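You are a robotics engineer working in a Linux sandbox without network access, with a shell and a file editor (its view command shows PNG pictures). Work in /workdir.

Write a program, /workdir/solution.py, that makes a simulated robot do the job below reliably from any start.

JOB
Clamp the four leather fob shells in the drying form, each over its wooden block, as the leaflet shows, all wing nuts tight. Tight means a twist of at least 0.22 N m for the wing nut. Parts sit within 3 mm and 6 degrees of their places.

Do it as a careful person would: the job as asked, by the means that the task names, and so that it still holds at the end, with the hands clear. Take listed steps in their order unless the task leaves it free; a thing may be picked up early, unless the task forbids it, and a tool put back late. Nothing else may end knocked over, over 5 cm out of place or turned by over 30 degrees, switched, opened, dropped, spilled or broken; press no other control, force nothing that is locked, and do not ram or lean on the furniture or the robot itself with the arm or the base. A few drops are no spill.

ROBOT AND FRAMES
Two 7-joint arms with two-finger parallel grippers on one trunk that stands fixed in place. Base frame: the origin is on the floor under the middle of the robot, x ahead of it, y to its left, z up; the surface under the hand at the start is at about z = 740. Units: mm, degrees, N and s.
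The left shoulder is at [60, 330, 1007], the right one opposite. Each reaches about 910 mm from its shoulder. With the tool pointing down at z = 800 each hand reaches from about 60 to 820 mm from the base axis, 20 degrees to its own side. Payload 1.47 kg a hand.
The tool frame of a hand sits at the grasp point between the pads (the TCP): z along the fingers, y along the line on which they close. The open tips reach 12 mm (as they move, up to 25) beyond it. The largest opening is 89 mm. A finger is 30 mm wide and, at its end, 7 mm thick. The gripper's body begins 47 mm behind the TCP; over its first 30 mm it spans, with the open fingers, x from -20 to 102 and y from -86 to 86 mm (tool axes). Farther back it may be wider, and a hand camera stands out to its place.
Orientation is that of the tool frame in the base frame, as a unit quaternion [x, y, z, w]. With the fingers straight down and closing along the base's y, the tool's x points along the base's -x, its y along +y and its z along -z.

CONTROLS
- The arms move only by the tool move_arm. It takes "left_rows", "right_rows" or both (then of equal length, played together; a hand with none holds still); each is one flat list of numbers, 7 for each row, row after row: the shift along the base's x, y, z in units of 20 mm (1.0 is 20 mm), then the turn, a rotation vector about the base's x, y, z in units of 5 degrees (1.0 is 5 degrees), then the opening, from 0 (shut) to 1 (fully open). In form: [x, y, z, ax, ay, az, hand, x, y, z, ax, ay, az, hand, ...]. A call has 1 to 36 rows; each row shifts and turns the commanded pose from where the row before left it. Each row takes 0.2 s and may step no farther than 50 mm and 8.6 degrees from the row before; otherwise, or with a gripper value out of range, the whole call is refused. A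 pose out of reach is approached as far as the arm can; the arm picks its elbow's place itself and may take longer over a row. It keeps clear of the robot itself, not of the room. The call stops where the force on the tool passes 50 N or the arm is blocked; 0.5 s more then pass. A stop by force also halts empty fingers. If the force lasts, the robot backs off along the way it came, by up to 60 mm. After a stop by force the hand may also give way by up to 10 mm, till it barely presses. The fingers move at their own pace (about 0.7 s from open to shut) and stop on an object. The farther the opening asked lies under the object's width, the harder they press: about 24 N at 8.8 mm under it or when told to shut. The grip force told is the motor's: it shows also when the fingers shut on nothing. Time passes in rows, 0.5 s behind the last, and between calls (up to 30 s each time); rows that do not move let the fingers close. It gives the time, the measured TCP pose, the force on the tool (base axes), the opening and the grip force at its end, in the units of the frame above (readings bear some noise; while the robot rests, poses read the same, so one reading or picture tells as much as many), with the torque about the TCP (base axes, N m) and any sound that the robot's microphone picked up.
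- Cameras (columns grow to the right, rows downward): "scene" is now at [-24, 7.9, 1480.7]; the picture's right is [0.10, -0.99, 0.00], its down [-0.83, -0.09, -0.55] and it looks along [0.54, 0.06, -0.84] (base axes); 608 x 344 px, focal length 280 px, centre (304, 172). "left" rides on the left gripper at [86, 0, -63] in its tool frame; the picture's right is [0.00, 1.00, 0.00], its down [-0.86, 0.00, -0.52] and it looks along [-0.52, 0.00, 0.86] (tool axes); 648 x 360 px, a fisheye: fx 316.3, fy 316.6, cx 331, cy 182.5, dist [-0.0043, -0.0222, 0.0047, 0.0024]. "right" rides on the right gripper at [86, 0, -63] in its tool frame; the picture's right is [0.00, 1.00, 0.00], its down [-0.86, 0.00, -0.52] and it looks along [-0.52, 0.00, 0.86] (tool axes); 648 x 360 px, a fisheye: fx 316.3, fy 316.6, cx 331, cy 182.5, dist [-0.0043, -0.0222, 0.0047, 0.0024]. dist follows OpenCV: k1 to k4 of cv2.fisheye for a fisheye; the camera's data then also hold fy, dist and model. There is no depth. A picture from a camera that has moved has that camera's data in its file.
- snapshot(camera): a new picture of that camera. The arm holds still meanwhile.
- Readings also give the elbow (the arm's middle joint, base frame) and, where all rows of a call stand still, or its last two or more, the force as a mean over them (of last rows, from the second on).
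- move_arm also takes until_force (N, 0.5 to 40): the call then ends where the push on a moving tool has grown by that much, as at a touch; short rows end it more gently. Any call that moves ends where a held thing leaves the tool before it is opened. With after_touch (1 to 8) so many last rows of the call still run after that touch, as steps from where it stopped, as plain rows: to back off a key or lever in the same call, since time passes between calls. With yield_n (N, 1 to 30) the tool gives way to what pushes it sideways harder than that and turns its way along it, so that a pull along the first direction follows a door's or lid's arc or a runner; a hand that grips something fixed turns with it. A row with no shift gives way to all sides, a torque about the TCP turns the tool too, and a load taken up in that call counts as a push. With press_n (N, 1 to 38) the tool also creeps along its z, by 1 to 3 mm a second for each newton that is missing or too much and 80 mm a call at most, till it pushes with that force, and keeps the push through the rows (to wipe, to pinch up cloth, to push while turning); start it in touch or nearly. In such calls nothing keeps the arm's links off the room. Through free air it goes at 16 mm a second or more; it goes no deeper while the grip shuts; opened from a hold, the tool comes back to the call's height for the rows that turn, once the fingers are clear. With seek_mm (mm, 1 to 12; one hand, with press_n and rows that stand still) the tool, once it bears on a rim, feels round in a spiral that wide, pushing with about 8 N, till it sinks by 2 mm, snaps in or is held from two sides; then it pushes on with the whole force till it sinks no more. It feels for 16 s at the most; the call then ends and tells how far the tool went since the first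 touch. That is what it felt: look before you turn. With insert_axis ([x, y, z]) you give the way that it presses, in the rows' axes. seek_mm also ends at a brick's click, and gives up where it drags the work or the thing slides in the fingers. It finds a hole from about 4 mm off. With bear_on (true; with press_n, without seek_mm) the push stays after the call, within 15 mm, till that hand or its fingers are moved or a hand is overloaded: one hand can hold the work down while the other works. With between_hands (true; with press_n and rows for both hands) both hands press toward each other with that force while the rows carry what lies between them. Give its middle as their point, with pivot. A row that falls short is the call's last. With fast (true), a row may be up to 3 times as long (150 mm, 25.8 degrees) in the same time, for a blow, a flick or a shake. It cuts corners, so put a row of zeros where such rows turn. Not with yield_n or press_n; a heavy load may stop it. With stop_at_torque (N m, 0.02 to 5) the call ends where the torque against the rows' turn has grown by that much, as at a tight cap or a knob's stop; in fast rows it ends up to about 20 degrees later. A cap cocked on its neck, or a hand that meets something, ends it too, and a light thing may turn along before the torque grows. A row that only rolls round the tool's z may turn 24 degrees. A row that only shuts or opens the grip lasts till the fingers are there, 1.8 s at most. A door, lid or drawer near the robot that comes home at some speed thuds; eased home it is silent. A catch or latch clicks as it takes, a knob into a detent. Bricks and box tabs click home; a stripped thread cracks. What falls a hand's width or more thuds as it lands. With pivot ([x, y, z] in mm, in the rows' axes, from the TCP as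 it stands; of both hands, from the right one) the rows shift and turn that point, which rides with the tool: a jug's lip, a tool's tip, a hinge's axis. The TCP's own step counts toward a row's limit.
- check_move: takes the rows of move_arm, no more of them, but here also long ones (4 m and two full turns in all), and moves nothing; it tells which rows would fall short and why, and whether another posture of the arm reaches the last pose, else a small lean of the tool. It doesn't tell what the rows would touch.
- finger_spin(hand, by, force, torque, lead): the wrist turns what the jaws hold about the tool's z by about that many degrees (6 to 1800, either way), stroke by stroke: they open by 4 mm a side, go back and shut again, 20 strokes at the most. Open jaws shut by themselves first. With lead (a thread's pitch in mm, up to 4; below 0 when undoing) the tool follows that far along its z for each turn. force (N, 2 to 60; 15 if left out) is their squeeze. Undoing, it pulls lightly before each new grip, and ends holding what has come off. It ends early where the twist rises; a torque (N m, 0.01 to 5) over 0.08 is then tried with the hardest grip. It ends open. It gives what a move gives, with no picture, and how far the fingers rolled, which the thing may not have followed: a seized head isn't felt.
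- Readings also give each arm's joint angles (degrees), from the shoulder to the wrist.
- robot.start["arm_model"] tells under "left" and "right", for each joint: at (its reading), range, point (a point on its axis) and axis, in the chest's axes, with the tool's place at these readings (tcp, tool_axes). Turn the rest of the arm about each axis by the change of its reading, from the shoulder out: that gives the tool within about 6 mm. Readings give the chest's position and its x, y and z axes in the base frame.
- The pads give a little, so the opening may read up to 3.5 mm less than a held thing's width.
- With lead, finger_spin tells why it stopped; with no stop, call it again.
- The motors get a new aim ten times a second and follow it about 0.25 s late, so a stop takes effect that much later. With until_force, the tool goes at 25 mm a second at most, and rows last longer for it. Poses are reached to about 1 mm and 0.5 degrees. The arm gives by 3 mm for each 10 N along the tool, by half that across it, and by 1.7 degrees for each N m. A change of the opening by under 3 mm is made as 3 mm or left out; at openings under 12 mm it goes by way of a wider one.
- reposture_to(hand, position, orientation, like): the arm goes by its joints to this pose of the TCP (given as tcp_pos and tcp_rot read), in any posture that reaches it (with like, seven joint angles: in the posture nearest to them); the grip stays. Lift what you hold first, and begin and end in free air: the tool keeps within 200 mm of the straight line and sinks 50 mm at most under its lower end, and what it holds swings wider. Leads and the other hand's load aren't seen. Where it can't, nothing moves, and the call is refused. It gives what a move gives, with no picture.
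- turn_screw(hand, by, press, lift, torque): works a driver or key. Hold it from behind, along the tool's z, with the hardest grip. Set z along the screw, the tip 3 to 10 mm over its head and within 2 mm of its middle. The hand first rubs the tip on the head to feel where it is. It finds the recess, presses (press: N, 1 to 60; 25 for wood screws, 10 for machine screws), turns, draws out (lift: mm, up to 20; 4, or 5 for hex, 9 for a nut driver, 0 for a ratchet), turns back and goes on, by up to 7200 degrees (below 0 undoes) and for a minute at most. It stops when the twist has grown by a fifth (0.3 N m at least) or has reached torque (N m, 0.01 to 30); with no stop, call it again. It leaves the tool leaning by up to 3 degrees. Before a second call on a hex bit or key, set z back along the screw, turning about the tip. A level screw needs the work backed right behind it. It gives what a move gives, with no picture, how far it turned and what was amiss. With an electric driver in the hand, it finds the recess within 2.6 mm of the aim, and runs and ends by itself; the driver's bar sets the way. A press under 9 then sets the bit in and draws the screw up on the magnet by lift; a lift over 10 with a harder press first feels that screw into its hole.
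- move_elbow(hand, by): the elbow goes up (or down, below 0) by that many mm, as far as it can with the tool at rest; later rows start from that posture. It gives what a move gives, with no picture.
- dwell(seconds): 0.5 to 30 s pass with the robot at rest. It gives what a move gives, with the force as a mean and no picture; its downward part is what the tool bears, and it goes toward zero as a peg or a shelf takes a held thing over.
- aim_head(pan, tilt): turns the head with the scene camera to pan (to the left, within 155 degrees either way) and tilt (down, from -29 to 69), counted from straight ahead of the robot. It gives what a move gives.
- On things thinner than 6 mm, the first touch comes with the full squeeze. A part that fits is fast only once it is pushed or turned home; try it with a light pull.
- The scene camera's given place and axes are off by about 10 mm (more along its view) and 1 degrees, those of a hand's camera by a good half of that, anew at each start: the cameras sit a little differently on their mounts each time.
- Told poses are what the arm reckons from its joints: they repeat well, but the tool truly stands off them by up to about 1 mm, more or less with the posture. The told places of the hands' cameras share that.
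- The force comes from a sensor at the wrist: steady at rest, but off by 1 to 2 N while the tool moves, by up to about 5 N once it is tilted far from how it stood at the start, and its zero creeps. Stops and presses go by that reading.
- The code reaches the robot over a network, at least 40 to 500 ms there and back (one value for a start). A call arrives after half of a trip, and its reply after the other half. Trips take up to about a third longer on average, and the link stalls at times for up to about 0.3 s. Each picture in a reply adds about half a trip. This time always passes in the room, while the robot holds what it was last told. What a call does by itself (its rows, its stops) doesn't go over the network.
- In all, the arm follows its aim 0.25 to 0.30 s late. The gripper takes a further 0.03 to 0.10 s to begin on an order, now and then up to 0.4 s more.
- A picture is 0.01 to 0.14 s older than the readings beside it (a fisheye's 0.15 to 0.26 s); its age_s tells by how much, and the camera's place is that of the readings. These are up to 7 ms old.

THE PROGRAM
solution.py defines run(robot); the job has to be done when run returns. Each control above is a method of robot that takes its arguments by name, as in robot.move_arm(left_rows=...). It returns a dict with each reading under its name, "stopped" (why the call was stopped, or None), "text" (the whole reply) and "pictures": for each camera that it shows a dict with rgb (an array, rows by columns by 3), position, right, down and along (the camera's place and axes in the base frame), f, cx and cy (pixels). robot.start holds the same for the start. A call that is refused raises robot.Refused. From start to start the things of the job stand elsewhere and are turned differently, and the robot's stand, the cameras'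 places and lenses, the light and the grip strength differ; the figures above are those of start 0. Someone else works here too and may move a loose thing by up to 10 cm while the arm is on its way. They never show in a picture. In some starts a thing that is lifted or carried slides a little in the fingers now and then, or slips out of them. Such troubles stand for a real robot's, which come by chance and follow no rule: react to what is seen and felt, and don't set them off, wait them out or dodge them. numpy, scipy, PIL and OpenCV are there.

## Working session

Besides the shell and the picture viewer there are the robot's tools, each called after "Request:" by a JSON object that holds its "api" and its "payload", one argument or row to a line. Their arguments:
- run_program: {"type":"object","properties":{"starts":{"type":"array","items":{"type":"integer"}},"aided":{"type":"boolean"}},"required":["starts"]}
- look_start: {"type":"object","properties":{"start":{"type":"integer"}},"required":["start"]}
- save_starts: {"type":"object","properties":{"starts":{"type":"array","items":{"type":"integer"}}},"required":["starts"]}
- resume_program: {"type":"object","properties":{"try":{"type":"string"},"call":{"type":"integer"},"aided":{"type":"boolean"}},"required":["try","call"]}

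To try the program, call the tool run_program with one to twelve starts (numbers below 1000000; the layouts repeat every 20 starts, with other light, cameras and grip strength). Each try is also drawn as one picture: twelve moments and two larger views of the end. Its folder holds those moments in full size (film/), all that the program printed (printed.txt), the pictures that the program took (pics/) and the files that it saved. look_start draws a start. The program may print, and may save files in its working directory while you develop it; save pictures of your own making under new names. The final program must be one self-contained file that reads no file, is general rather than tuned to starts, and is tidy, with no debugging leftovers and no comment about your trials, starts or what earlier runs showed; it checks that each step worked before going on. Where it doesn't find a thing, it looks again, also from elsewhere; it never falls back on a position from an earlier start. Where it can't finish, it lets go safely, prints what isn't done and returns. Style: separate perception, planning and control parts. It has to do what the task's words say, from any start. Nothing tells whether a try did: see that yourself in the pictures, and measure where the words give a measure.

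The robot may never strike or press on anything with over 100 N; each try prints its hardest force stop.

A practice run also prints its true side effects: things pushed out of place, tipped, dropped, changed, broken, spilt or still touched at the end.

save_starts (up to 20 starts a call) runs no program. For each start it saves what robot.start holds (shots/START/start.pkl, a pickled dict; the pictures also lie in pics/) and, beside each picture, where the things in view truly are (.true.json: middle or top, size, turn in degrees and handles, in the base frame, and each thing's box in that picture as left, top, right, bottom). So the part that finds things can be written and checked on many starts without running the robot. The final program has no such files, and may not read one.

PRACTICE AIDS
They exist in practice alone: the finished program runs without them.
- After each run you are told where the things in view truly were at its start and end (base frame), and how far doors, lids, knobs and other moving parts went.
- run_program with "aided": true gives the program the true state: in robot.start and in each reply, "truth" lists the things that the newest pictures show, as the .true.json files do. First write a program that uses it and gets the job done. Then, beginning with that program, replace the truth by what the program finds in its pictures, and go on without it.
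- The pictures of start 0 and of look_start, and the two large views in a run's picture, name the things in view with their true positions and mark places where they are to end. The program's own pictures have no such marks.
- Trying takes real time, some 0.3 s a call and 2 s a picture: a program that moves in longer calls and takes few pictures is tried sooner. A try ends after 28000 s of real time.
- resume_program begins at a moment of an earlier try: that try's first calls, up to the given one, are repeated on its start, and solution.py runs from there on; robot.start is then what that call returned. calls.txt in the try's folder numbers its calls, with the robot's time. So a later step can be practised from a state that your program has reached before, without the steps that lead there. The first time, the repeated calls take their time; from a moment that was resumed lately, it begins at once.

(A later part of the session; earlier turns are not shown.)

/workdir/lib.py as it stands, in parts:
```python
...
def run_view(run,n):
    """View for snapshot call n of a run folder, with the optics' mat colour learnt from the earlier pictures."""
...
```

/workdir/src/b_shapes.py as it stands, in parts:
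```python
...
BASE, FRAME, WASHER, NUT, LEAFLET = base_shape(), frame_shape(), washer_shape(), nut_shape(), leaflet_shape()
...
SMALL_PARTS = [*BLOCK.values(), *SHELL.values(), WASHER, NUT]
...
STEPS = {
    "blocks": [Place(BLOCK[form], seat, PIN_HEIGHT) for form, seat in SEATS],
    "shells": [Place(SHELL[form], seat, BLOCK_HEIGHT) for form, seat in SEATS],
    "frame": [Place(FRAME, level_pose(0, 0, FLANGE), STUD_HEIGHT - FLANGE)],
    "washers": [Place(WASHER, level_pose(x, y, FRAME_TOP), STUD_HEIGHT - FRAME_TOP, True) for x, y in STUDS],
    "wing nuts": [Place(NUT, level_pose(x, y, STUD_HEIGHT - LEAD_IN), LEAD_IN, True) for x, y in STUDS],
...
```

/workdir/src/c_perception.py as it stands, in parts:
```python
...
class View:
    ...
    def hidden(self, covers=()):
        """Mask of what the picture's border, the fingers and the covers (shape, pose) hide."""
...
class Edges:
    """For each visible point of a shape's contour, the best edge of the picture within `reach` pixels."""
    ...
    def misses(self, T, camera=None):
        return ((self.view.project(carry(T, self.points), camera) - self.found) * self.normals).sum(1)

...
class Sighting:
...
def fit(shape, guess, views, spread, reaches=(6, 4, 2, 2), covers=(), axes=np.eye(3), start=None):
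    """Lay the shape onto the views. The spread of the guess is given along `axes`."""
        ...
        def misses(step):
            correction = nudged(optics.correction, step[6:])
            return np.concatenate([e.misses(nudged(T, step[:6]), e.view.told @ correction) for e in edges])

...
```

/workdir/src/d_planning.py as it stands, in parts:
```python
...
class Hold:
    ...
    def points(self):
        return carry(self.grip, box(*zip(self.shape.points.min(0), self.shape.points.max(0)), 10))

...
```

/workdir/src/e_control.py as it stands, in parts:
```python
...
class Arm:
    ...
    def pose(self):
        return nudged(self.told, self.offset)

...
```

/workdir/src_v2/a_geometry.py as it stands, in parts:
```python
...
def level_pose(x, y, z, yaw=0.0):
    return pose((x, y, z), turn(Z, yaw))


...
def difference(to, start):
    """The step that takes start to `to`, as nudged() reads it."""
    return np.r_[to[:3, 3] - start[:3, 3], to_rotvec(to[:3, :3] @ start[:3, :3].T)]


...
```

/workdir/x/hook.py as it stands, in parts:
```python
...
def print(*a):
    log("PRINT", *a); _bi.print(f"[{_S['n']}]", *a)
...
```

View /workdir/v/a.png

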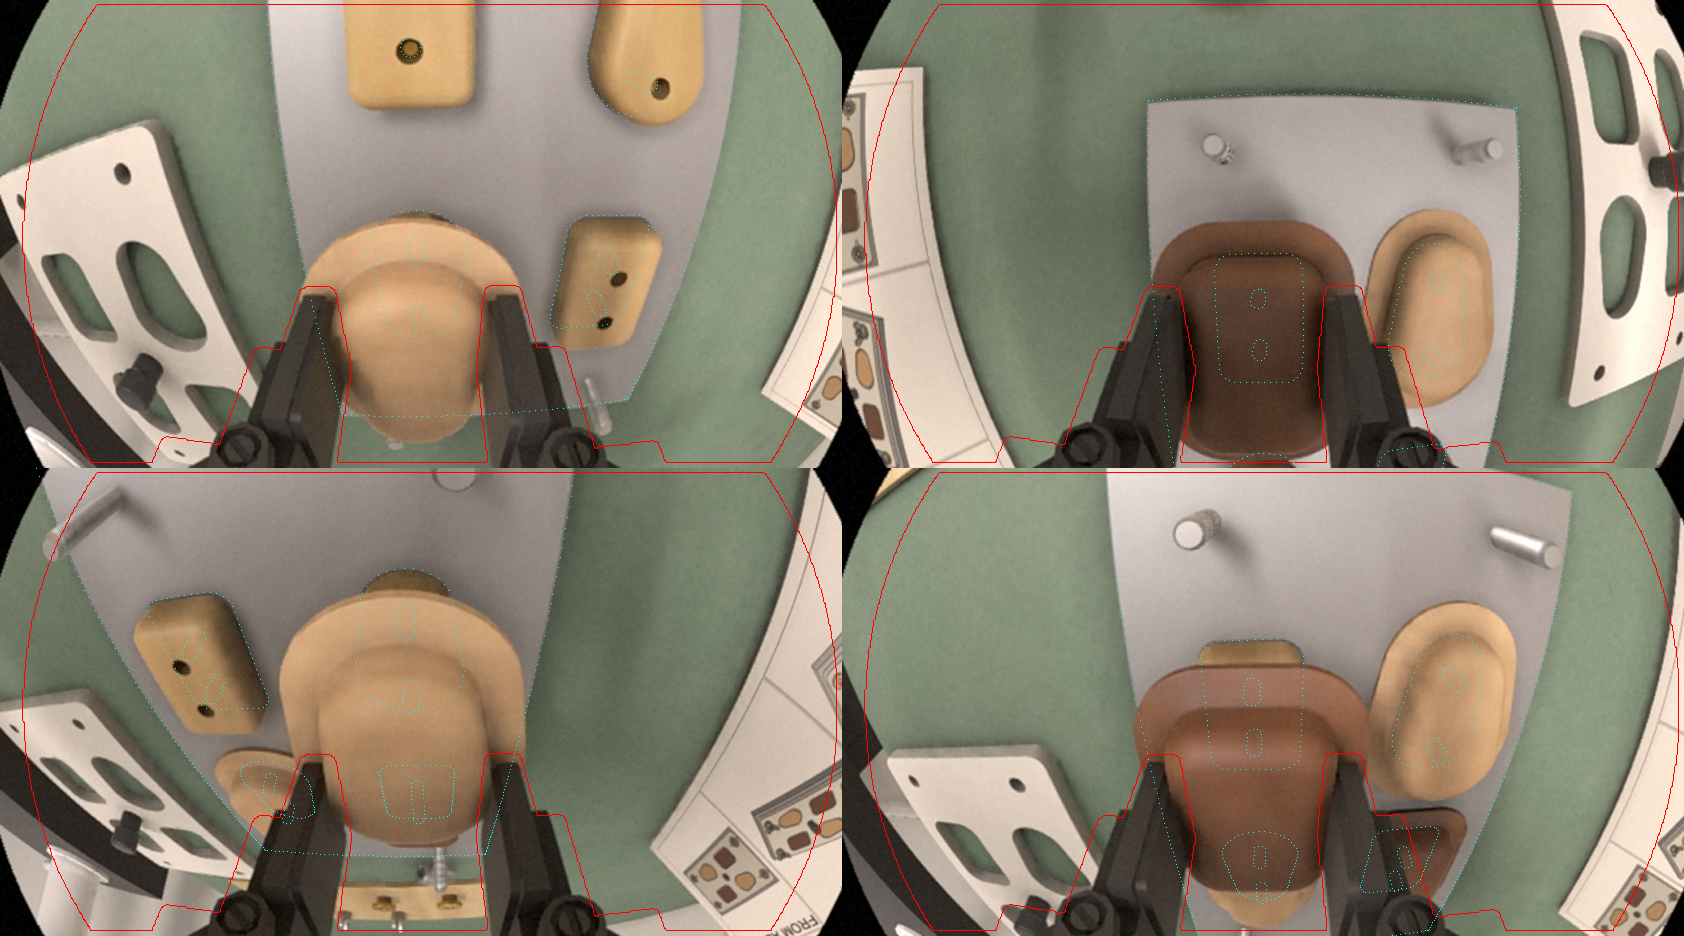

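```bash
cd /workdir && cat > t30.py <<'EOF'
from lib import *
ims=[]
shapes={s.name:s for s in SMALL_PARTS+[FRAME]}
fitted={152:0,172:1,190:2,210:3}
for n in (152,172,190,210):
    v=run_view('015_start125',n)
    true=level_pose(652.8,-16.8,755.4,-97.3)
    covers=[(p.shape,true@p.pose) for p in STEPS['blocks']+STEPS['shells'][:fitted[n]]]+[(shapes[v.meta['hold'][0]],v.tool@v.meta['hold'][1])]
    s=fit(BASE,true,[v],(3,3,.3,.01,.01,1.5),covers=covers)
    print(n,difference(s.pose,true),s.quality)
    e=Edges(BASE,true,v,v.hidden(covers),6)
    sl=(e.misses(true@pose((0.1,0,0)))-e.misses(true))/0.1
    m=e.misses(true)
    for i in np.flatnonzero(np.abs(sl)>0.15): print('   ',e.points[i],e.styles[i],'slope %.2f miss %.2f str %.2f'%(sl[i],m[i],e.strength[i])) if i%2==0 else 0
EOF
python3 t30.py
```

```text
152 [ 0.13 -1.69 -0.22 -0.    0.    0.13] 0.9080605961885511
    [130.    74.75   0.  ] 1 slope 0.71 miss -0.76 str 1.00
    [129.91  74.91   0.  ] 1 slope 0.48 miss -0.53 str 1.00
    [130.   49.3   0. ] 1 slope 0.79 miss -1.47 str 1.00
    [130.    55.28   0.  ] 1 slope 0.79 miss 3.57 str 1.00
    [130.    61.25   0.  ] 1 slope 0.78 miss -0.58 str 0.48
    [130.    67.23   0.  ] 1 slope 0.77 miss -0.80 str 1.00
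    [130.    73.21   0.  ] 1 slope 0.77 miss -1.03 str 1.00
172 [ 0.23  0.78 -0.41  0.   -0.    0.08] 0.9638923112623444
    [130.    74.75   0.  ] 1 slope 1.86 miss 2.14 str 1.00
    [129.91  74.91   0.  ] 1 slope 1.28 miss 2.61 str 1.00
    [129.75  75.     0.  ] 1 slope 0.29 miss 4.62 str 0.94
    [129.75 -75.     0.  ] 1 slope 0.21 miss 1.84 str 1.00
    [129.91 -74.91   0.  ] 1 slope 0.98 miss 2.33 str 1.00
    [130.   -74.75   0.  ] 1 slope 1.62 miss 2.48 str 1.00
    [130.   -70.22   0.  ] 1 slope 1.74 miss 1.58 str 1.00
    [130.   -64.24   0.  ] 1 slope 1.76 miss 1.58 str 1.00
    [130.   -58.27   0.  ] 1 slope 1.79 miss 1.53 str 1.00
    [130.   -52.29   0.  ] 1 slope 1.81 miss 1.52 str 1.00
    [130.   -46.31   0.  ] 1 slope 1.83 miss 1.56 str 1.00
    [130.   -40.34   0.  ] 1 slope 1.85 miss 1.54 str 1.00
    [130.   -34.36   0.  ] 1 slope 1.87 miss 1.53 str 1.00
    [130.   -28.39   0.  ] 1 slope 1.89 miss 1.86 str 1.00
    [130.   -22.41   0.  ] 1 slope 1.91 miss 1.86 str 1.00
    [130.   -16.43   0.  ] 1 slope 1.92 miss 1.62 str 1.00
    [130.   -10.46   0.  ] 1 slope 1.94 miss 1.82 str 1.00
    [130.    -4.48   0.  ] 1 slope 1.95 miss 1.53 str 1.00
    [130.     1.49   0.  ] 1 slope 1.96 miss 1.53 str 1.00
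    [130.     7.47   0.  ] 1 slope 1.97 miss 1.23 str 1.00
    [130.    13.45   0.  ] 1 slope 1.97 miss 1.69 str 1.00
    [130.    19.42   0.  ] 1 slope 1.98 miss 1.78 str 1.00
    [130.   25.4   0. ] 1 slope 1.98 miss 1.79 str 1.00
    [130.    31.37   0.  ] 1 slope 1.98 miss 1.79 str 1.00
    [130.    37.35   0.  ] 1 slope 1.98 miss 1.73 str 1.00
    [130.    43.33   0.  ] 1 slope 1.97 miss 2.07 str 1.00
    [130.   49.3   0. ] 1 slope 1.97 miss 1.75 str 1.00
    [130.    55.28   0.  ] 1 slope 1.96 miss 1.95 str 1.00
    [130.    61.25   0.  ] 1 slope 1.95 miss 1.94 str 1.00
    [130.    67.23   0.  ] 1 slope 1.93 miss 1.66 str 1.00
    [130.    73.21   0.  ] 1 slope 1.92 miss 2.12 str 1.00
190 [-0.72 -3.32 -0.37 -0.   -0.   -0.17] 0.9214767758645984
    [130.   -13.45   0.  ] 1 slope 0.39 miss -0.57 str 1.00
    [130.    -7.47   0.  ] 1 slope 0.39 miss -0.70 str 1.00
    [130.    -1.49   0.  ] 1 slope 0.39 miss -0.68 str 1.00
    [130.     4.48   0.  ] 1 slope 0.39 miss -0.25 str 1.00
    [130.    10.46   0.  ] 1 slope 0.39 miss -0.79 str 1.00
    [130.    16.43   0.  ] 1 slope 0.39 miss -1.24 str 0.76
    [130.    22.41   0.  ] 1 slope 0.40 miss -1.18 str 1.00
    [130.    28.39   0.  ] 1 slope 0.40 miss -0.98 str 1.00
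    [130.    34.36   0.  ] 1 slope 0.40 miss -1.09 str 1.00
    [130.    40.34   0.  ] 1 slope 0.40 miss -1.17 str 1.00
    [130.    46.31   0.  ] 1 slope 0.40 miss -2.82 str 1.00
    [130.    52.29   0.  ] 1 slope 0.40 miss -1.24 str 1.00
    [130.    58.27   0.  ] 1 slope 0.40 miss -1.37 str 1.00
    [130.    64.24   0.  ] 1 slope 0.39 miss -1.55 str 0.99
    [130.    70.22   0.  ] 1 slope 0.39 miss -1.87 str 0.76
210 [ 0.02 -0.17 -0.11 -0.    0.    0.09] 0.8928605402334515
    [-129.84   74.97    0.  ] 1 slope -0.68 miss 1.34 str 1.00
    [-129.97   74.84    0.  ] 1 slope -1.52 miss 1.17 str 1.00
    [-130.     73.21    0.  ] 1 slope -2.03 miss 0.07 str 1.00
    [-130.     67.23    0.  ] 1 slope -2.07 miss 0.12 str 1.00
    [-130.     61.25    0.  ] 1 slope -2.12 miss -0.03 str 1.00
    [-130.     55.28    0.  ] 1 slope -2.16 miss -0.06 str 1.00
    [-130.    49.3    0. ] 1 slope -2.21 miss -0.05 str 1.00
```

```bash
cd /workdir && tail -32 runs/015_start125/log.txt | cut -c1-230
```

```text
[313 592] == insert square shell [-45. -34.] real 1552
[314 595]    . move_arm l 13  [623.7  14.6 820.9] tw -68.4 ln 25.6 gap 38.9 F [0.0, -0.4, -0.4] T [0.03, 0.01, 0.0] q [-11  49  43  90  -9  44 -72] el [ 308  340 1172] sw 94 
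[315 596]    . move_elbo l 0 {'hand': 'left', 'by': 150} [624.   15.1 821. ] tw -68.4 ln 25.4 gap 38.9 F [0.4, -0.5, -0.6] T [0.04, 0.06, -0.03] q [  8  41  18  90  18  46 -88] el [ 284  281 1197] sw 31 
[315 596] miss [-1.   0.  -0.2  0.4  0.   0.2]
[316 596]    . snapshot left
[316 596] held [-2.1 -0.2  3.4 -0.3 -2.9  0.4] q0.96 d0.81 v0.61 [623.6  14.5 794. ]  TRUE square leather shell [623.0, 14.0, 794.0] yaw -98.0 tilt 3
[316 596] form True [ 0.  -0.1 -0.2 -0.1] [650.6 -34.6 755.4] yaw -97.4 tilt 0.0 q0.98 v0.16
[317 598]    . move_arm l 4  [622.9  16.4 809.2] tw -67.8 ln 28.2 gap 38.9 F [0.1, -0.4, -0.5] T [0.05, 0.02, -0.02] q [  6  42  20  92  21  44 -91] el [ 289  288 1192] sw 34 
[318 599]    . move_arm l 7 {'until_force': 2.5} [623.   16.5 805.5] tw -67.9 ln 28.2 gap 38.9 F [0.5, 0.0, 0.1] T [0.02, 0.09, -0.03] q [  6  42  20  92  21  43 -91] el [ 290  288 1191] sw 35 stopped in row 3 (left hand): the for
[319 600]    . move_arm l 2 {'press_n': 6} [623.4  15.2 802.7] tw -67.8 ln 28.0 gap 38.9 F [-1.3, -0.5, 3.9] T [0.2, 0.12, 0.04] q [  6  43  20  91  20  43 -91] el [ 292  287 1189] sw 35 
[320 602]    . move_arm l 5 {'until_force': 2.5} [623.4  15.9 801.5] tw -68.0 ln 28.0 gap 38.9 F [0.4, -0.5, 0.2] T [0.11, 0.05, -0.03] q [  6  43  20  91  20  43 -91] el [ 292  287 1189] sw 35 stopped in row 3 (left hand): the fo
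[321 602]    . move_arm l 2 {'press_n': 6} [623.6  15.6 801.4] tw -67.9 ln 28.0 gap 38.9 F [-2.4, 0.9, 6.4] T [0.16, 0.13, 0.0] q [  6  43  20  91  20  43 -91] el [ 292  287 1188] sw 35 
[322 602]    . snapshot left
[322 602] held [  0.7   0.1  -2.2   0.5 -21.    0.1] q0.95 d0.60 v0.46 [622.6  11.4 776.1]  TRUE square leather shell [623.0, 14.0, 774.0] yaw -97.0 tilt 10
[322 602] lower False [ 0.4 -0.  12.8 20.7 -3.1  0.1]
[323 604]    . move_arm l 3  [622.9  16.2 821.6] tw -68.0 ln 28.1 gap 38.9 F [0.2, -0.5, -1.1] T [0.0, 0.04, -0.02] q [  6  41  20  91  20  45 -90] el [ 285  289 1197] sw 34 
[323 604] miss [ 0.7 -0.6  3.8  0.2 -0.  -0. ]
[323 604] SETBACK in insert the square shell does not go into its place
[323 604] PRINT Trying again, as the square shell does not go into its place.
[323 604] == recover square shell [-45. -34.] real 1591
[324 605]    . move_arm l 3  [622.7  16.3 846.1] tw -68.0 ln 28.1 gap 38.9 F [0.1, -0.4, -0.4] T [0.03, 0.02, 0.0] q [  5  38  21  91  20  47 -89] el [ 278  291 1206] sw 34 
[324 605] == put_down square shell [-45. -34.] real 1593
[324 605] PRINT Stopping, as there is no room to put the square shell down.
[324 605] == withdraw real 1593
[324 605] == put_down square shell [45. 34.] real 1593
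[324 605] PRINT The hands may not be clear, as there is no room to put the square shell down.
[324 605] PRINT Not done: 1 of 4 shells not fitted.
[324 605] PRINT Not done: 1 of 1 frame not fitted.
[324 605] PRINT Not done: 4 of 4 washers not fitted.
[324 605] PRINT Not done: 4 of 4 wing nuts not fitted.
[324 605] PRINT Not done: 4 of 4 wing nuts not tightened.
[324 605] END real 1593.6214604377747
```

```bash
cd /workdir && awk -F'[][ ]' '$2>=385 && $2<=426' runs/015_start114/log.txt | cut -c1-250; grep -n "force on\|passed" runs/015_start114/log.txt | cut -c1-300 | head
```

```text
[385 623]    . move_arm r 1  [653.6 -15.9 806.9] tw 89.9 ln 0.1 gap 37.6 F [-0.3, 0.0, 0.5] T [0.03, 0.01, 0.0] q [ 21  51  11  69 -10  61 -85] el [ 299 -228 1152] sw 21 
[386 626]    . move_arm r 8 {'stop_at_torque': 0.12} [655.  -17.9 806.1] tw -89.9 ln 0.3 gap 37.6 F [0.2, -3.7, 0.1] T [0.0, -0.01, 0.04] q [ 42  53 -22  68  20  63  81] el [ 270 -171 1145] sw -43 
[387 627]    . move_arm r 1  [653.7 -15.1 806.4] tw -89.8 ln 0.2 gap 51.6 F [-0.1, 0.3, 0.5] T [-0.03, -0.01, 0.0] q [ 42  53 -22  68  20  63  80] el [ 270 -171 1145] sw -42 
[388 627]    . snapshot right
[388 627] form True [-0.2 -0.2  0.  -0.1] [611.2  92.4 755.1] yaw -91.0 tilt 0.0 q0.91 v0.23
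[388 627] nut [108.   45.5  18.5] yaw 119.2 tilt 0.0 q0.83 [ 0.8  0.4 32.4]  TRUE brass washer [655.0, -17.0, 771.0] yaw 104.0 tilt 0
[389 629]    . move_arm r 9  [653.6 -14.5 806.6] tw 90.3 ln 0.6 gap 51.6 F [0.2, 0.3, 0.4] T [-0.03, 0.04, -0.01] q [ 22  51  10  68 -10  62 -86] el [ 299 -225 1150] sw 20 
[390 630]    . move_arm r 2  [654.  -17.  807.2] tw 90.4 ln 0.4 gap 51.6 F [0.0, 0.3, 0.2] T [-0.03, 0.01, 0.0] q [ 21  50  10  70  -9  61 -86] el [ 298 -227 1154] sw 20 
[390 630] miss [-0.4  0.9  0.5  0.1  0.3  0. ]
[391 632]    . move_arm r 1  [654.2 -16.9 807.4] tw 90.4 ln 0.4 gap 38.0 F [0.6, 0.5, 0.2] T [-0.01, -0.01, 0.01] q [ 21  50  10  70  -9  60 -86] el [ 298 -227 1154] sw 20 
[392 634]    . move_arm r 9 {'stop_at_torque': 0.12} [654.5 -17.1 806.9] tw -90.0 ln 0.4 gap 38.0 F [0.9, 0.6, 0.6] T [-0.12, 0.14, 0.0] q [ 42  53 -23  68  20  63  80] el [ 269 -169 1146] sw -45 
[393 635]    . move_arm r 1  [654.5 -17.2 806.9] tw -90.0 ln 0.4 gap 51.6 F [0.1, 0.2, 0.5] T [-0.01, 0.03, 0.0] q [ 42  53 -23  68  20  63  80] el [ 269 -170 1146] sw -43 
[394 636]    . move_arm r 1  [654.5 -17.2 806.9] tw -90.0 ln 0.4 gap 62.8 F [0.2, 0.2, 0.4] T [-0.01, 0.03, 0.0] q [ 42  53 -23  68  20  63  80] el [ 269 -170 1146] sw -43 
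[395 638]    . move_arm r 5  [653.7 -17.2 851.1] tw -90.0 ln 0.4 gap 62.8 F [0.0, 0.2, 0.2] T [-0.02, 0.0, -0.01] q [ 42  50 -24  66  19  68  81] el [ 263 -175 1160] sw -42 
[395 638] miss [0.8 0.  0.8 0.  0.  0. ]
[395 638] == install wing nut [-108.  -45.] real 1922
[395 638] == examine wing nut [-108.  -45.] real 1922
[395 638] grasp left [ 496.7 -209.9  774.9] tw 42 ln 2 w 38.0/54 cost 14.3 det 0
[396 642]    . move_arm r 13  [ 457.5 -294.1  981. ] tw -0.1 ln 0.4 gap 62.8 F [0.0, 0.4, 0.3] T [-0.05, 0.0, 0.0] q [ 38 -16 -31 129  -8  65   7] el [  46 -375 1301] sw 44 
[397 644]    . move_arm l 8  [454.7 162.4 893.4] tw 20.9 ln 8.0 gap 88.8 F [-1.3, -0.3, -0.2] T [0.04, -0.18, 0.02] q [ 28  -7  -4 140  -6  40  26] el [  77  325 1304] sw 3 
[398 647]    . move_arm l 8  [ 483.9 -130.7  818.6] tw 38.7 ln 15.3 gap 88.8 F [-1.4, -0.7, 0.0] T [0.09, -0.19, 0.03] q [ 50  33   0 101 -17  36  54] el [ 191  176 1225] sw 7 
[399 647]    . snapshot left
[400 649]    . move_arm l 3  [ 473.5 -194.9  818.6] tw 43.1 ln 15.1 gap 88.8 F [-1.5, -0.3, -0.3] T [0.03, -0.2, 0.02] q [ 54  41   1  87 -17  43  57] el [ 196  143 1195] sw 8 
[400 649] miss [ -0.8 -10.8   0.1  -0.1   0.   -0. ]
[401 649]    . snapshot left
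[401 649] identify wing nut c[ 496.5 -209.1  753.7] yaw 81.3 tilt 2.2 q0.92 d0.80 v1.00 -> wing nut c[ 496.6 -211.8  756.2] yaw 69.7 tilt 13.8 q0.67 d0.80 v1.00  TRUE wing nut [497.0, -211.0, 757.0] yaw 81.0 tilt 0
[401 649] grasp left [ 501.4 -212.6  781.1] tw 31 ln 12 w 38.0/54 cost 14.9 det 0
[401 649] == take real 1940
[402 653]    . move_arm l 5  [ 473.5 -195.9  819.1] tw 43.1 ln 15.1 gap 54.0 F [-1.2, -0.7, -0.2] T [0.09, -0.17, 0.03] q [ 54  41   1  87 -17  43  57] el [ 196  143 1194] sw 7 
[402 653] SETBACK in follow the left arm fell short
[403 657]    . move_arm l 9  [445.  195.6 909.4] tw 18.9 ln 6.5 gap 54.0 F [-1.0, -0.3, 0.1] T [0.04, -0.13, 0.0] q [ 27 -12  -7 141  -5  44  24] el [  55  340 1304] sw 8 
[404 659]    . move_arm l 8  [422.5 500.3 979.4] tw -0.1 ln 0.3 gap 54.0 F [-0.8, -1.1, 0.2] T [0.15, -0.12, -0.01] q [  9 -16 -31 129  -9  65   8] el [  27  362 1301] sw 43 
[404 659] miss [-0.5 -1.  -0.2 -0.1 -0.2 -0. ]
[405 662]    . move_arm l 10  [467.1  83.9 872.5] tw 18.1 ln 6.6 gap 54.0 F [-1.1, -0.6, -0.2] T [0.09, -0.16, 0.02] q [ 33   4  -2 130  -1  39  19] el [ 123  291 1295] sw -0 
[406 665]    . move_arm l 10  [ 496.1 -200.7  807. ] tw 30.1 ln 11.0 gap 54.0 F [-1.0, -0.6, -0.2] T [0.08, -0.14, 0.02] q [52 45  0 81 -6 44 35] el [ 213  138 1175] sw 2 
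[407 666]    . move_arm l 2  [ 496.6 -201.3  806.3] tw 30.1 ln 11.2 gap 54.0 F [-1.3, 0.0, -0.1] T [0.0, -0.18, 0.01] q [52 46  0 81 -6 44 35] el [ 213  137 1175] sw 2 
[408 667]    . move_arm l 2  [ 496.6 -202.7  806.1] tw 30.2 ln 11.2 gap 54.0 F [-1.5, -0.1, -0.1] T [0.01, -0.23, 0.02] q [52 46  0 80 -6 44 35] el [ 213  137 1174] sw 2 
[408 667] SETBACK in follow the left arm fell short
[408 667] PRINT Trying again, as the left arm fell short.
[408 667] == recover wing nut [-108.  -45.] real 1959
[409 669]    . move_arm l 1  [ 496.6 -202.6  805.6] tw 30.2 ln 11.2 gap 64.8 F [-1.5, -0.2, -0.1] T [0.03, -0.23, 0.02] q [52 46  0 80 -6 44 35] el [ 213  137 1174] sw 2 
[410 670]    . move_arm l 5  [ 496.8 -202.1  807.7] tw 30.2 ln 11.2 gap 64.8 F [-1.5, -0.7, -0.2] T [0.09, -0.22, 0.03] q [52 46  0 80 -6 44 35] el [ 213  137 1175] sw 2 
[410 670] SETBACK in follow the left arm fell short
[410 670] == survey [ 497.1 -203.   806.9]
[411 672]    . move_arm l 10  [ 496.4 -199.5  904.8] tw -39.4 ln 18.2 gap 88.8 F [-0.8, -0.6, -0.3] T [0.08, -0.12, 0.03] q [ 29  39  25  81  -4  49 -40] el [ 242  204 1206] sw 43 
[412 672]    . snapshot left
[412 672] spot wing nut [ 427. -315.  748.] t128 m0.84; wing nut [ 496. -212.  755.] t9 m0.82; wing nut [ 619. -258.  745.] t142 m0.78
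[412 672] == examine wing nut [-108.  -45.] real 1967
[412 672] grasp left [ 494.5 -215.7  779.7] tw 42 ln 27 w 38.0/54 cost 15.6 det 0
[413 677]    . move_arm l 12  [ 485.5 -133.6  820.3] tw 37.9 ln 15.3 gap 88.8 F [-1.3, -0.3, -0.5] T [0.03, -0.2, 0.02] q [ 55  33  -6 100 -12  36  50] el [ 182  167 1224] sw -6 
[414 677]    . snapshot left
[415 678]    . move_arm l 3  [ 474.4 -193.4  820.2] tw 42.0 ln 14.8 gap 88.8 F [-1.2, 0.2, 0.1] T [-0.04, -0.16, 0.0] q [ 58  40  -4  87 -11  42  53] el [ 186  138 1196] sw -5 
[415 678] miss [ -1.9 -14.   -0.2  -0.1  -0.3  -0.1]
[416 678]    . snapshot left
[416 678] identify wing nut c[ 496.4 -211.9  754.7] yaw 80.3 tilt 9.4 q0.90 d0.80 v1.00 -> wing nut c[ 496.3 -212.   757.2] yaw 81.0 tilt 0.2 q0.79 d0.80 v1.00  TRUE wing nut [497.0, -211.0, 757.0] yaw 81.0 tilt 0
[416 678] grasp left [ 496.2 -212.   778.4] tw 42 ln 0 w 38.0/54 cost 6.0 det 0
[416 678] == take real 1978
[417 682]    . move_arm l 5  [ 474.3 -193.1  820.1] tw 41.9 ln 14.8 gap 54.0 F [-1.4, -0.3, -0.3] T [0.03, -0.21, 0.02] q [ 58  40  -4  88 -11  42  53] el [ 186  138 1196] sw -5 
[417 682] SETBACK in follow the left arm fell short
[418 685]    . move_arm l 9  [445.8 196.1 910.2] tw 18.2 ln 6.5 gap 54.0 F [-1.2, -0.4, -0.2] T [0.06, -0.18, 0.01] q [ 37 -12 -17 141  -8  45  25] el [  59  350 1304] sw 18 
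[419 687]    . move_arm l 8  [423.4 499.  980.4] tw 0.0 ln 0.3 gap 54.0 F [-0.9, -0.7, -0.3] T [0.1, -0.13, 0.0] q [ 17 -18 -38 129 -12  66  10] el [  21  376 1299] sw 58 
[420 689]    . move_elbo l 0 {'hand': 'left', 'by': 150} [423.7 498.3 979.8] tw 0.1 ln 0.2 gap 54.0 F [-0.9, -0.6, 0.1] T [0.09, -0.12, 0.0] q [ -7 -14 -17 129  -4  64   4] el [  35  342 1303] sw 21 
[420 689] miss [-1.3  0.7 -0.1  0.   0.1  0.1]
[421 692]    . move_arm l 10  [466.6  82.6 872.6] tw 24.7 ln 0.1 gap 54.0 F [-0.9, -1.0, -0.3] T [0.15, -0.13, 0.0] q [ 19   8  13 124  -2  48  26] el [ 144  289 1290] sw 9 
[422 694]    . move_arm l 10  [ 494.9 -195.2  808.6] tw 41.2 ln 0.3 gap 54.0 F [-1.2, -0.7, 0.1] T [0.1, -0.17, 0.0] q [ 43  54  13  64 -12  64  47] el [ 248  140 1139] sw 24 
[423 695]    . move_arm l 2  [ 495.3 -195.8  806.6] tw 41.2 ln 0.3 gap 54.0 F [-1.3, -0.7, -0.3] T [0.11, -0.19, 0.0] q [ 43  54  13  64 -12  64  47] el [ 248  140 1138] sw 24 
[424 697]    . move_arm l 2  [ 495.3 -195.8  806.8] tw 41.2 ln 0.3 gap 54.0 F [-1.3, -0.8, -0.3] T [0.12, -0.2, 0.0] q [ 43  54  13  64 -12  64  47] el [ 248  140 1138] sw 24 
[424 697] SETBACK in follow the left arm fell short
[424 697] PRINT Trying again, as the left arm fell short.
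[424 697] == recover wing nut [-108.  -45.] real 1996
[425 698]    . move_arm l 1  [ 495.  -196.9  806.9] tw 41.3 ln 0.3 gap 64.8 F [-1.0, -0.4, -0.3] T [0.07, -0.15, 0.01] q [ 43  54  13  63 -12  64  47] el [ 248  139 1137] sw 24 
[426 700]    . move_arm l 5  [ 494.8 -196.1  851.6] tw 41.3 ln 0.3 gap 64.8 F [-1.2, -0.3, 0.0] T [0.05, -0.17, 0.0] q [ 43  51  14  61 -12  69  46] el [ 242  144 1151] sw 22 
[426 700] == survey [ 495.4 -195.8  807.1]
21:[16 41]    . move_arm r 7 {'until_force': 4} [423.1  -7.7 774. ] tw 60.0 ln 0.0 gap 0.0 F [-0.1, 0.2, 0.9] T [-0.04, 0.0, 0.0] q [ 29  22  13 125  -8  34 -54] el [ 190 -245 1261] sw 23 stopped in row 7 (right hand): the force on the tool changed by as much as was asked; the commanded pose now l
60:[41 106]    . move_arm l 8 {'until_force': 4} [422.3  -8.  773.7] tw 59.9 ln 0.2 gap 0.0 F [-0.7, -0.2, 0.7] T [0.04, -0.09, 0.0] q [ 24  24  19 122 -13  36  69] el [ 203  248 1255] sw 38 stopped in row 7 (left hand): the force on the tool changed by as much as was asked; the commanded pose now l
110:[66 155]    . move_arm l 6 {'until_force': 2.5} [577.3  56.6 782.6] tw 116.1 ln 0.4 gap 33.5 F [-0.8, -0.3, 0.5] T [0.06, -0.04, 0.0] q [ 36  36 -10 100   7  45 111] el [ 236  211 1215] sw -22 stopped in row 6 (left hand): the force on the tool changed by as much as was asked; the commanded pose
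139:[82 176]    . move_arm l 6 {'until_force': 2.5} [644.5  45.2 786.1] tw 114.5 ln 0.4 gap 32.5 F [0.6, -0.4, -0.8] T [0.01, -0.14, 0.0] q [ 33  47 -10  78   8  55 110] el [ 275  201 1167] sw -21 stopped in row 6 (left hand): the force on the tool changed by as much as was asked; the commanded pose
175:[101 203]    . move_arm l 6 {'until_force': 2.5} [646.5 126.  785.1] tw -73.3 ln 1.2 gap 33.5 F [-0.4, -0.5, 0.0] T [0.06, -0.09, 0.0] q [ 12  42   9  89  -6  50 -70] el [ 287  275 1192] sw 21 stopped in row 6 (left hand): the force on the tool changed by as much as was asked; the commanded pose
207:[120 227]    . move_arm l 6 {'until_force': 2.5} [578.5 136.4 783.1] tw -71.1 ln 1.0 gap 32.5 F [-0.7, -0.4, 0.5] T [0.09, -0.07, 0.01] q [ 12  30  10 109  -7  40 -66] el [ 246  283 1235] sw 21 stopped in row 6 (left hand): the force on the tool changed by as much as was asked; the commanded pos
249:[140 258]    . move_arm l 8 {'until_force': 2.5} [576.7  56.7 785.4] tw 115.3 ln 1.5 gap 40.4 F [-0.3, -0.4, -0.2] T [0.07, -0.06, 0.0] q [ 39  35 -13 100  13  45 106] el [ 231  207 1217] sw -31 stopped in row 7 (left hand): the force on the tool changed by as much as was asked; the commanded po
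284:[158 286]    . move_arm l 7 {'until_force': 2.5} [644.1  46.5 785.5] tw -65.0 ln 3.0 gap 38.8 F [-0.8, -0.6, 0.4] T [0.11, -0.13, 0.01] q [ 13  47  17  82 -13  51 -58] el [ 298  260 1172] sw 38 stopped in row 7 (left hand): the force on the tool changed by as much as was asked; the commanded pos
319:[177 317]    . move_arm l 7 {'until_force': 2.5} [646.3 123.3 785. ] tw 107.8 ln 3.7 gap 40.0 F [-1.0, -0.8, 0.7] T [0.15, -0.13, 0.0] q [ 22  42  -3  88  -2  51 110] el [ 277  242 1190] sw -5 stopped in row 7 (left hand): the force on the tool changed by as much as was asked; the commanded pose
350:[194 342]    . move_arm l 7 {'until_force': 2.5} [578.9 136.1 783.4] tw 109.0 ln 0.9 gap 38.8 F [-0.9, -0.8, 0.3] T [0.1, -0.11, 0.01] q [ 20  30   1 108  -2  42 111] el [ 241  264 1234] sw 3 stopped in row 7 (left hand): the force on the tool changed by as much as was asked; the commanded pose 
```

```bash
cd /workdir && awk -F'[][ ]' '$2>=427 && $2<=500' runs/015_start114/log.txt | cut -c1-300 | sed -e 's/ q \[.*sw [-0-9]*//' -e 's/ T \[[^]]*\]//'; grep -n "65" runs/015_start114/printed.txt | head
```

```text
[427 701]    . move_arm l 12  [ 494.9 -196.1  852.6] tw 40.2 ln 0.3 gap 88.8 F [-1.7, -0.5, -0.2] 
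[427 701] SETBACK in follow the left arm fell short
[428 704]    . move_arm l 9  [455.2 193.5 923.8] tw 17.4 ln 0.5 gap 88.8 F [-1.4, -0.4, -0.3] 
[429 707]    . move_arm l 8  [422.8 497.8 979.8] tw -0.1 ln 0.6 gap 88.8 F [-1.3, -0.6, 0.0] 
[429 707] miss [-0.4  1.2 -0.1  0.3  0.5  0.3]
[430 711]    . move_arm l 12  [451.2 239.6 951.6] tw -15.0 ln 6.8 gap 88.8 F [-1.1, -0.6, 0.1] 
[431 714]    . move_arm l 12  [ 495.9 -192.4  905.9] tw -39.6 ln 17.8 gap 88.8 F [-1.1, -0.4, 0.0] 
[432 714]    . snapshot left
[432 714] spot wing nut [ 428. -315.  747.] t92 m0.84; wing nut [ 497. -212.  755.] t6 m0.83; wing nut [ 618. -258.  746.] t90 m0.79
[432 714] == examine wing nut [-108.  -45.] real 2014
[432 714] grasp left [ 495.3 -214.4  780.7] tw 42 ln 25 w 38.0/54 cost 15.5 det 0
[433 719]    . move_arm l 12  [ 484.9 -133.5  820.6] tw 38.3 ln 15.1 gap 88.8 F [-2.2, -0.6, -0.3] 
[433 719] miss [ 0.2 -0.8  0.8  0.1  0.1 -0.1]
[434 719]    . snapshot left
[435 720]    . move_arm l 3  [ 475.  -194.2  820.7] tw 42.4 ln 15.0 gap 88.8 F [-1.8, -0.4, 0.0] 
[435 720] miss [ -2.  -13.7   0.2   0.1   0.    0. ]
[436 720]    . snapshot left
[436 720] identify wing nut c[ 496.8 -212.1  755.5] yaw 80.7 tilt 5.7 q0.91 d0.80 v1.00 -> wing nut c[ 495.7 -212.7  754.7] yaw 81.1 tilt 1.7 q0.76 d0.80 v1.00  TRUE wing nut [497.0, -211.0, 757.0] yaw 81.0 tilt 0
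[436 720] grasp left [ 495.6 -212.1  776. ] tw -138 ln 2 w 38.0/54 cost 12.2 det 0
[436 720] == take real 2025
[437 726]    . move_arm l 13  [ 487.  -202.7  806.7] tw -59.8 ln 6.3 gap 54.0 F [-1.2, -1.1, -0.6] 
[438 730]    . move_arm l 13  [ 494.8 -209.3  806.4] tw -130.4 ln 1.6 gap 54.0 F [-1.2, -0.7, -0.1] 
[439 731]    . move_elbo l 0 {'hand': 'left', 'by': 150} [ 494.9 -209.3  806.7] tw -130.3 ln 1.6 gap 54.0 F [-1.3, -0.8, -0.2] 
[440 731]    . move_arm l 2  [ 494.9 -209.3  806.6] tw -130.3 ln 1.6 gap 54.0 F [-1.3, -0.6, -0.2] 
[441 732]    . move_arm l 2  [ 494.9 -209.3  806.6] tw -130.3 ln 1.6 gap 54.0 F [-1.3, -0.8, -0.2] 
[441 732] SETBACK in follow the left arm fell short
[442 737]    . move_arm l 14  [456.8 158.7 895.2] tw -62.4 ln 0.7 gap 54.0 F [-1.4, -0.8, 0.0] 
[443 738]    . move_elbo l 0 {'hand': 'left', 'by': 150} [457.  158.8 894.9] tw -62.4 ln 0.7 gap 54.0 F [-1.5, -0.5, -0.1] 
[444 741]    . move_arm l 13  [438.9 335.5 938.3] tw -30.0 ln 0.5 gap 54.0 F [-1.9, -0.7, -0.5] 
[445 743]    . move_elbo l 0 {'hand': 'left', 'by': 150} [438.8 335.3 937.9] tw -30.0 ln 0.3 gap 54.0 F [-1.3, -0.8, -0.2] 
[446 746]    . move_arm l 13  [422.2 498.6 977.5] tw 0.3 ln 0.2 gap 54.0 F [-1.7, -0.9, -0.4] 
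[447 747]    . move_elbo l 0 {'hand': 'left', 'by': 150} [422.2 498.4 977.6] tw 0.2 ln 0.3 gap 54.0 F [-1.6, -0.9, -0.2] 
[447 747] miss [-0.3  1.   1.8 -0.2  0.2 -0.1]
[448 751]    . reposture l 0 {'hand': 'left'} [422.7 499.  980.3] tw -0.0 ln 0.2 gap 54.0 F [-1.4, -1.0, -0.5] 
[449 754]    . move_arm l 11  [436.8 353.3 942.5] tw -27.9 ln 0.5 gap 54.0 F [-1.1, -0.8, -0.1] 
[450 757]    . move_arm l 11  [451.3 209.2 905.5] tw -55.9 ln 0.7 gap 54.0 F [-1.1, -1.0, -0.3] 
[451 760]    . move_arm l 11  [472.5  -1.8 850.7] tw -96.7 ln 1.2 gap 54.0 F [-1.2, -0.7, 0.2] 
[452 762]    . move_arm l 11  [ 493.4 -201.7  805.8] tw -135.7 ln 1.6 gap 54.0 F [-1.3, -0.7, -0.2] 
[453 763]    . move_arm l 2  [ 492.5 -201.6  806.2] tw -135.6 ln 1.6 gap 54.0 F [-1.4, -1.0, 0.3] 
[454 764]    . move_arm l 2  [ 492.5 -201.6  806.2] tw -135.6 ln 1.8 gap 54.0 F [-1.5, -1.1, 0.2] 
[454 764] SETBACK in follow the left arm fell short
[454 764] PRINT Trying again, as the left arm fell short.
[454 764] == recover wing nut [-108.  -45.] real 2070
[455 765]    . move_arm l 1  [ 492.5 -201.7  806.2] tw -135.6 ln 1.6 gap 64.8 F [-1.6, -1.0, 0.1] 
[456 767]    . move_arm l 5  [ 493.  -201.6  830.4] tw -135.6 ln 1.8 gap 64.8 F [-1.5, -0.5, -0.5] 
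[457 768]    . move_arm l 2  [ 492.9 -201.7  830.1] tw -135.6 ln 1.8 gap 64.8 F [-1.6, -0.6, -0.5] 
[458 768]    . move_arm l 2  [ 492.8 -201.7  830.2] tw -135.6 ln 1.8 gap 64.8 F [-1.5, -0.4, -0.5] 
[458 768] SETBACK in follow the left arm fell short
[458 768] == survey [ 493.1 -201.9  806.8]
[459 772]    . move_arm l 14  [ 461.5 -211.4  898.1] tw -43.2 ln 17.1 gap 88.8 F [-35.5, -5.2, -8.5] 
[460 773]    . move_elbo l 0 {'hand': 'left', 'by': 150} [ 461.8 -213.3  899.3] tw -43.2 ln 17.4 gap 88.8 F [-35.9, -3.6, -6.3] 
[460 773] SETBACK in follow the left arm fell short
[461 774]    . move_arm l 13  [ 451.2 -143.9  909.1] tw -36.5 ln 11.6 gap 88.8 F [-6.1, -2.6, -2.4] stopped in row 4 (right hand): the force on the tool passed its limit at 65 N (the readings are from after the
[461 774] SETBACK in follow the left arm was stopped in row 4 (right hand): the force on the tool passed its limit at 65 N (the readings are from after the stop) (hand on the other arm); the commanded pose is now the measured one
[462 778]    . move_arm l 12  [433.8 261.1 953.6] tw -12.0 ln 5.0 gap 88.8 F [-1.9, -0.4, -0.5] 
[463 782]    . move_arm l 12  [423.3 496.6 978.6] tw 1.6 ln 1.9 gap 88.8 F [-1.3, -0.3, -0.3] 
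[463 782] miss [-1.4  2.8  0.8  0.8  1.7 -1.2]
[464 785]    . move_arm l 12  [449.6 237.  950.8] tw -13.9 ln 7.7 gap 88.8 F [-1.5, -0.4, -0.8] 
[465 788]    . move_arm l 12  [ 491.9 -196.8  904.4] tw -39.1 ln 18.2 gap 88.8 F [-1.3, -0.6, -0.2] 
[465 788] miss [ 0.6 -1.5  1.4  0.1  0.2 -0.1]
[466 788]    . snapshot left
[466 788] spot wing nut [ 497. -212.  756.] t9 m0.85; wing nut [ 428. -315.  748.] t94 m0.85; wing nut [ 618. -258.  747.] t89 m0.79
[466 788] == examine wing nut [-108.  -45.] real 2098
[466 788] grasp left [ 494.6 -215.6  781. ] tw 43 ln 28 w 38.0/54 cost 15.5 det 0
[467 793]    . move_arm l 12  [ 484.9 -133.9  821.2] tw 38.6 ln 15.3 gap 88.8 F [-1.5, 0.1, -0.4] 
[468 793]    . snapshot left
[469 794]    . move_arm l 3  [ 476.7 -182.9  820.6] tw 41.9 ln 14.8 gap 88.8 F [-2.5, -0.2, -0.1] 
[469 794] SETBACK in follow the left arm fell short
[470 798]    . move_arm l 9  [446.2 198.7 911. ] tw 18.7 ln 6.8 gap 88.8 F [-1.4, -0.1, -0.2] 
[471 801]    . move_arm l 8  [422.6 498.5 980.3] tw 0.1 ln 0.4 gap 88.8 F [-1.6, -0.5, -0.2] 
[472 802]    . move_elbo l 0 {'hand': 'left', 'by': 150} [422.6 498.2 979.9] tw 0.2 ln 0.4 gap 88.8 F [-1.5, 0.2, -0.2] 
[472 802] miss [-0.7  1.2 -0.5 -0.3 -0.2 -0. ]
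[473 804]    . move_arm l 9  [449.8 123.1 895.8] tw 23.1 ln 7.9 gap 88.8 F [-1.4, 0.0, -0.4] 
[474 807]    . move_arm l 9  [ 472.  -191.1  825.9] tw 42.5 ln 14.8 gap 88.8 F [-1.9, 0.5, -0.5] 
[475 808]    . move_arm l 2  [ 472.2 -190.5  826. ] tw 42.4 ln 14.8 gap 88.8 F [-1.6, 0.0, -0.3] 
[476 808]    . move_arm l 2  [ 472.2 -190.6  826. ] tw 42.5 ln 14.8 gap 88.8 F [-1.7, -0.2, -0.2] 
[476 808] SETBACK in follow the left arm fell short
[476 808] PRINT Trying again, as the left arm fell short.
[476 808] == recover wing nut [-108.  -45.] real 2119
[477 809]    . move_arm l 1  [ 472.2 -190.5  826. ] tw 42.4 ln 14.8 gap 88.8 F [-1.6, -0.1, -0.1] 
[478 810]    . move_arm l 5  [ 472.  -190.7  827.1] tw 42.5 ln 14.8 gap 88.8 F [-1.5, 0.1, 0.1] 
[478 810] SETBACK in follow the left arm fell short
[478 810] == survey [ 472.8 -190.9  826.6]
[479 813]    . move_arm l 12  [ 477.3 -183.4  904.2] tw -38.1 ln 17.7 gap 88.8 F [7.1, -1.0, -4.0] 
[480 814]    . move_elbo l 0 {'hand': 'left', 'by': 150} [ 477.  -183.4  904.2] tw -38.1 ln 17.6 gap 88.8 F [7.1, -0.7, -3.2] 
[480 814] miss [-4.8 -3.9  1.6 -0.5 -1.7 -0.9]
[481 814]    . snapshot left
[481 814] spot wing nut [ 428. -316.  747.] t94 m0.86; wing nut [ 497. -212.  753.] t7 m0.81; wing nut [ 619. -259.  747.] t90 m0.78
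[481 814] == examine wing nut [-108.  -45.] real 2131
[481 814] grasp left [ 494.6 -215.6  781. ] tw 43 ln 28 w 38.0/54 cost 15.5 det 0
[482 820]    . move_arm l 12  [ 479.7 -137.4  824.1] tw 38.2 ln 15.7 gap 88.8 F [-2.1, -0.5, 0.1] 
[482 820] miss [ 5.1  3.6 -2.5 -1.4  0.9  0.9]
[483 820]    . snapshot left
[484 821]    . move_arm l 3  [ 475.7 -187.6  821.6] tw 41.9 ln 15.0 gap 88.8 F [-2.0, 0.2, -0.4] 
[485 822]    . move_arm l 2  [ 475.5 -187.6  821.8] tw 41.9 ln 15.1 gap 88.8 F [-1.8, 0.0, -0.5] 
[486 823]    . move_arm l 2  [ 475.6 -187.6  821.8] tw 41.9 ln 15.1 gap 88.8 F [-1.9, 0.0, -0.3] 
[486 823] SETBACK in follow the left arm fell short
[487 826]    . move_arm l 9  [444.8 197.3 909.8] tw 18.3 ln 6.7 gap 88.8 F [-1.6, -0.3, -0.5] 
[488 828]    . move_arm l 8  [420.5 498.  978.7] tw 0.3 ln 0.2 gap 88.8 F [-0.9, -0.4, 0.4] 
[489 829]    . move_elbo l 0 {'hand': 'left', 'by': 150} [421.4 497.5 979. ] tw 0.3 ln 0.2 gap 88.8 F [-1.4, -0.6, 0.0] 
[489 829] miss [ 0.4  1.6  0.3 -0.1 -0.  -0.1]
[490 833]    . move_arm l 9  [447.8 126.2 894.6] tw 23.1 ln 7.9 gap 88.8 F [-1.9, -0.6, -0.3] 
[491 835]    . move_arm l 9  [ 470.8 -193.9  823.7] tw 43.0 ln 14.6 gap 88.8 F [-2.3, -0.3, 0.4] 
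[491 835] miss [  2.2 -14.5  -2.4   0.1  -0.5   0.1]
[492 835]    . snapshot left
[492 835] bias [-0.72, 0.12, -0.58, 0.01, -0.04, -0.01]
[492 835] identify wing nut c[ 497.2 -212.1  756.1] yaw 81.1 tilt 9.0 q0.92 d0.80 v1.00 -> wing nut c[ 496.2 -211.8  756.3] yaw 75.1 tilt 11.5 q0.67 d0.80 v1.00  TRUE wing nut [497.0, -211.0, 757.0] yaw 81.0 tilt 0
[492 835] grasp left [ 500.  -209.9  777.1] tw 36 ln 12 w 38.0/54 cost 16.0 det 0
[492 835] == take real 2158
[493 840]    . move_arm l 7  [ 470.7 -194.2  823.9] tw 43.0 ln 14.7 gap 54.0 F [-2.0, -0.4, -0.3] 
[493 840] SETBACK in follow the left arm fell short
[494 843]    . move_arm l 9  [444.1 195.  911. ] tw 18.9 ln 6.5 gap 54.0 F [-1.8, -0.2, -0.2] 
[495 845]    . move_arm l 8  [422.6 497.9 978.5] tw 0.1 ln 0.1 gap 54.0 F [-1.4, -0.8, -0.2] 
[495 845] miss [-0.1  1.1  1.3  0.  -0.2  0.1]
[496 849]    . move_arm l 10  [471.1  84.7 872.4] tw 20.3 ln 6.3 gap 54.0 F [-1.0, -0.6, -0.4] 
[497 852]    . move_arm l 10  [ 504.  -207.1  797. ] tw 35.2 ln 11.0 gap 54.0 F [-0.8, -1.1, -0.4] 
[497 852] miss [-0.4 -1.  -0.5  0.   0.5  0.2]
[498 854]    . move_arm l 7 {'until_force': 5} [ 499.6 -210.2  776.3] tw 35.9 ln 11.5 gap 54.0 F [-0.7, -0.9, -0.3] 
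[499 856]    . move_arm l 1  [ 500.4 -210.   776.2] tw 35.8 ln 11.9 gap 38.4 F [-1.4, -1.1, -0.5] 
[500 857]    . move_arm l 3  [ 500.  -209.7  801.8] tw 35.8 ln 11.9 gap 38.4 F [-0.8, -0.7, -0.3] 
[500 857] == insert wing nut [-108.  -45.] real 2182
```

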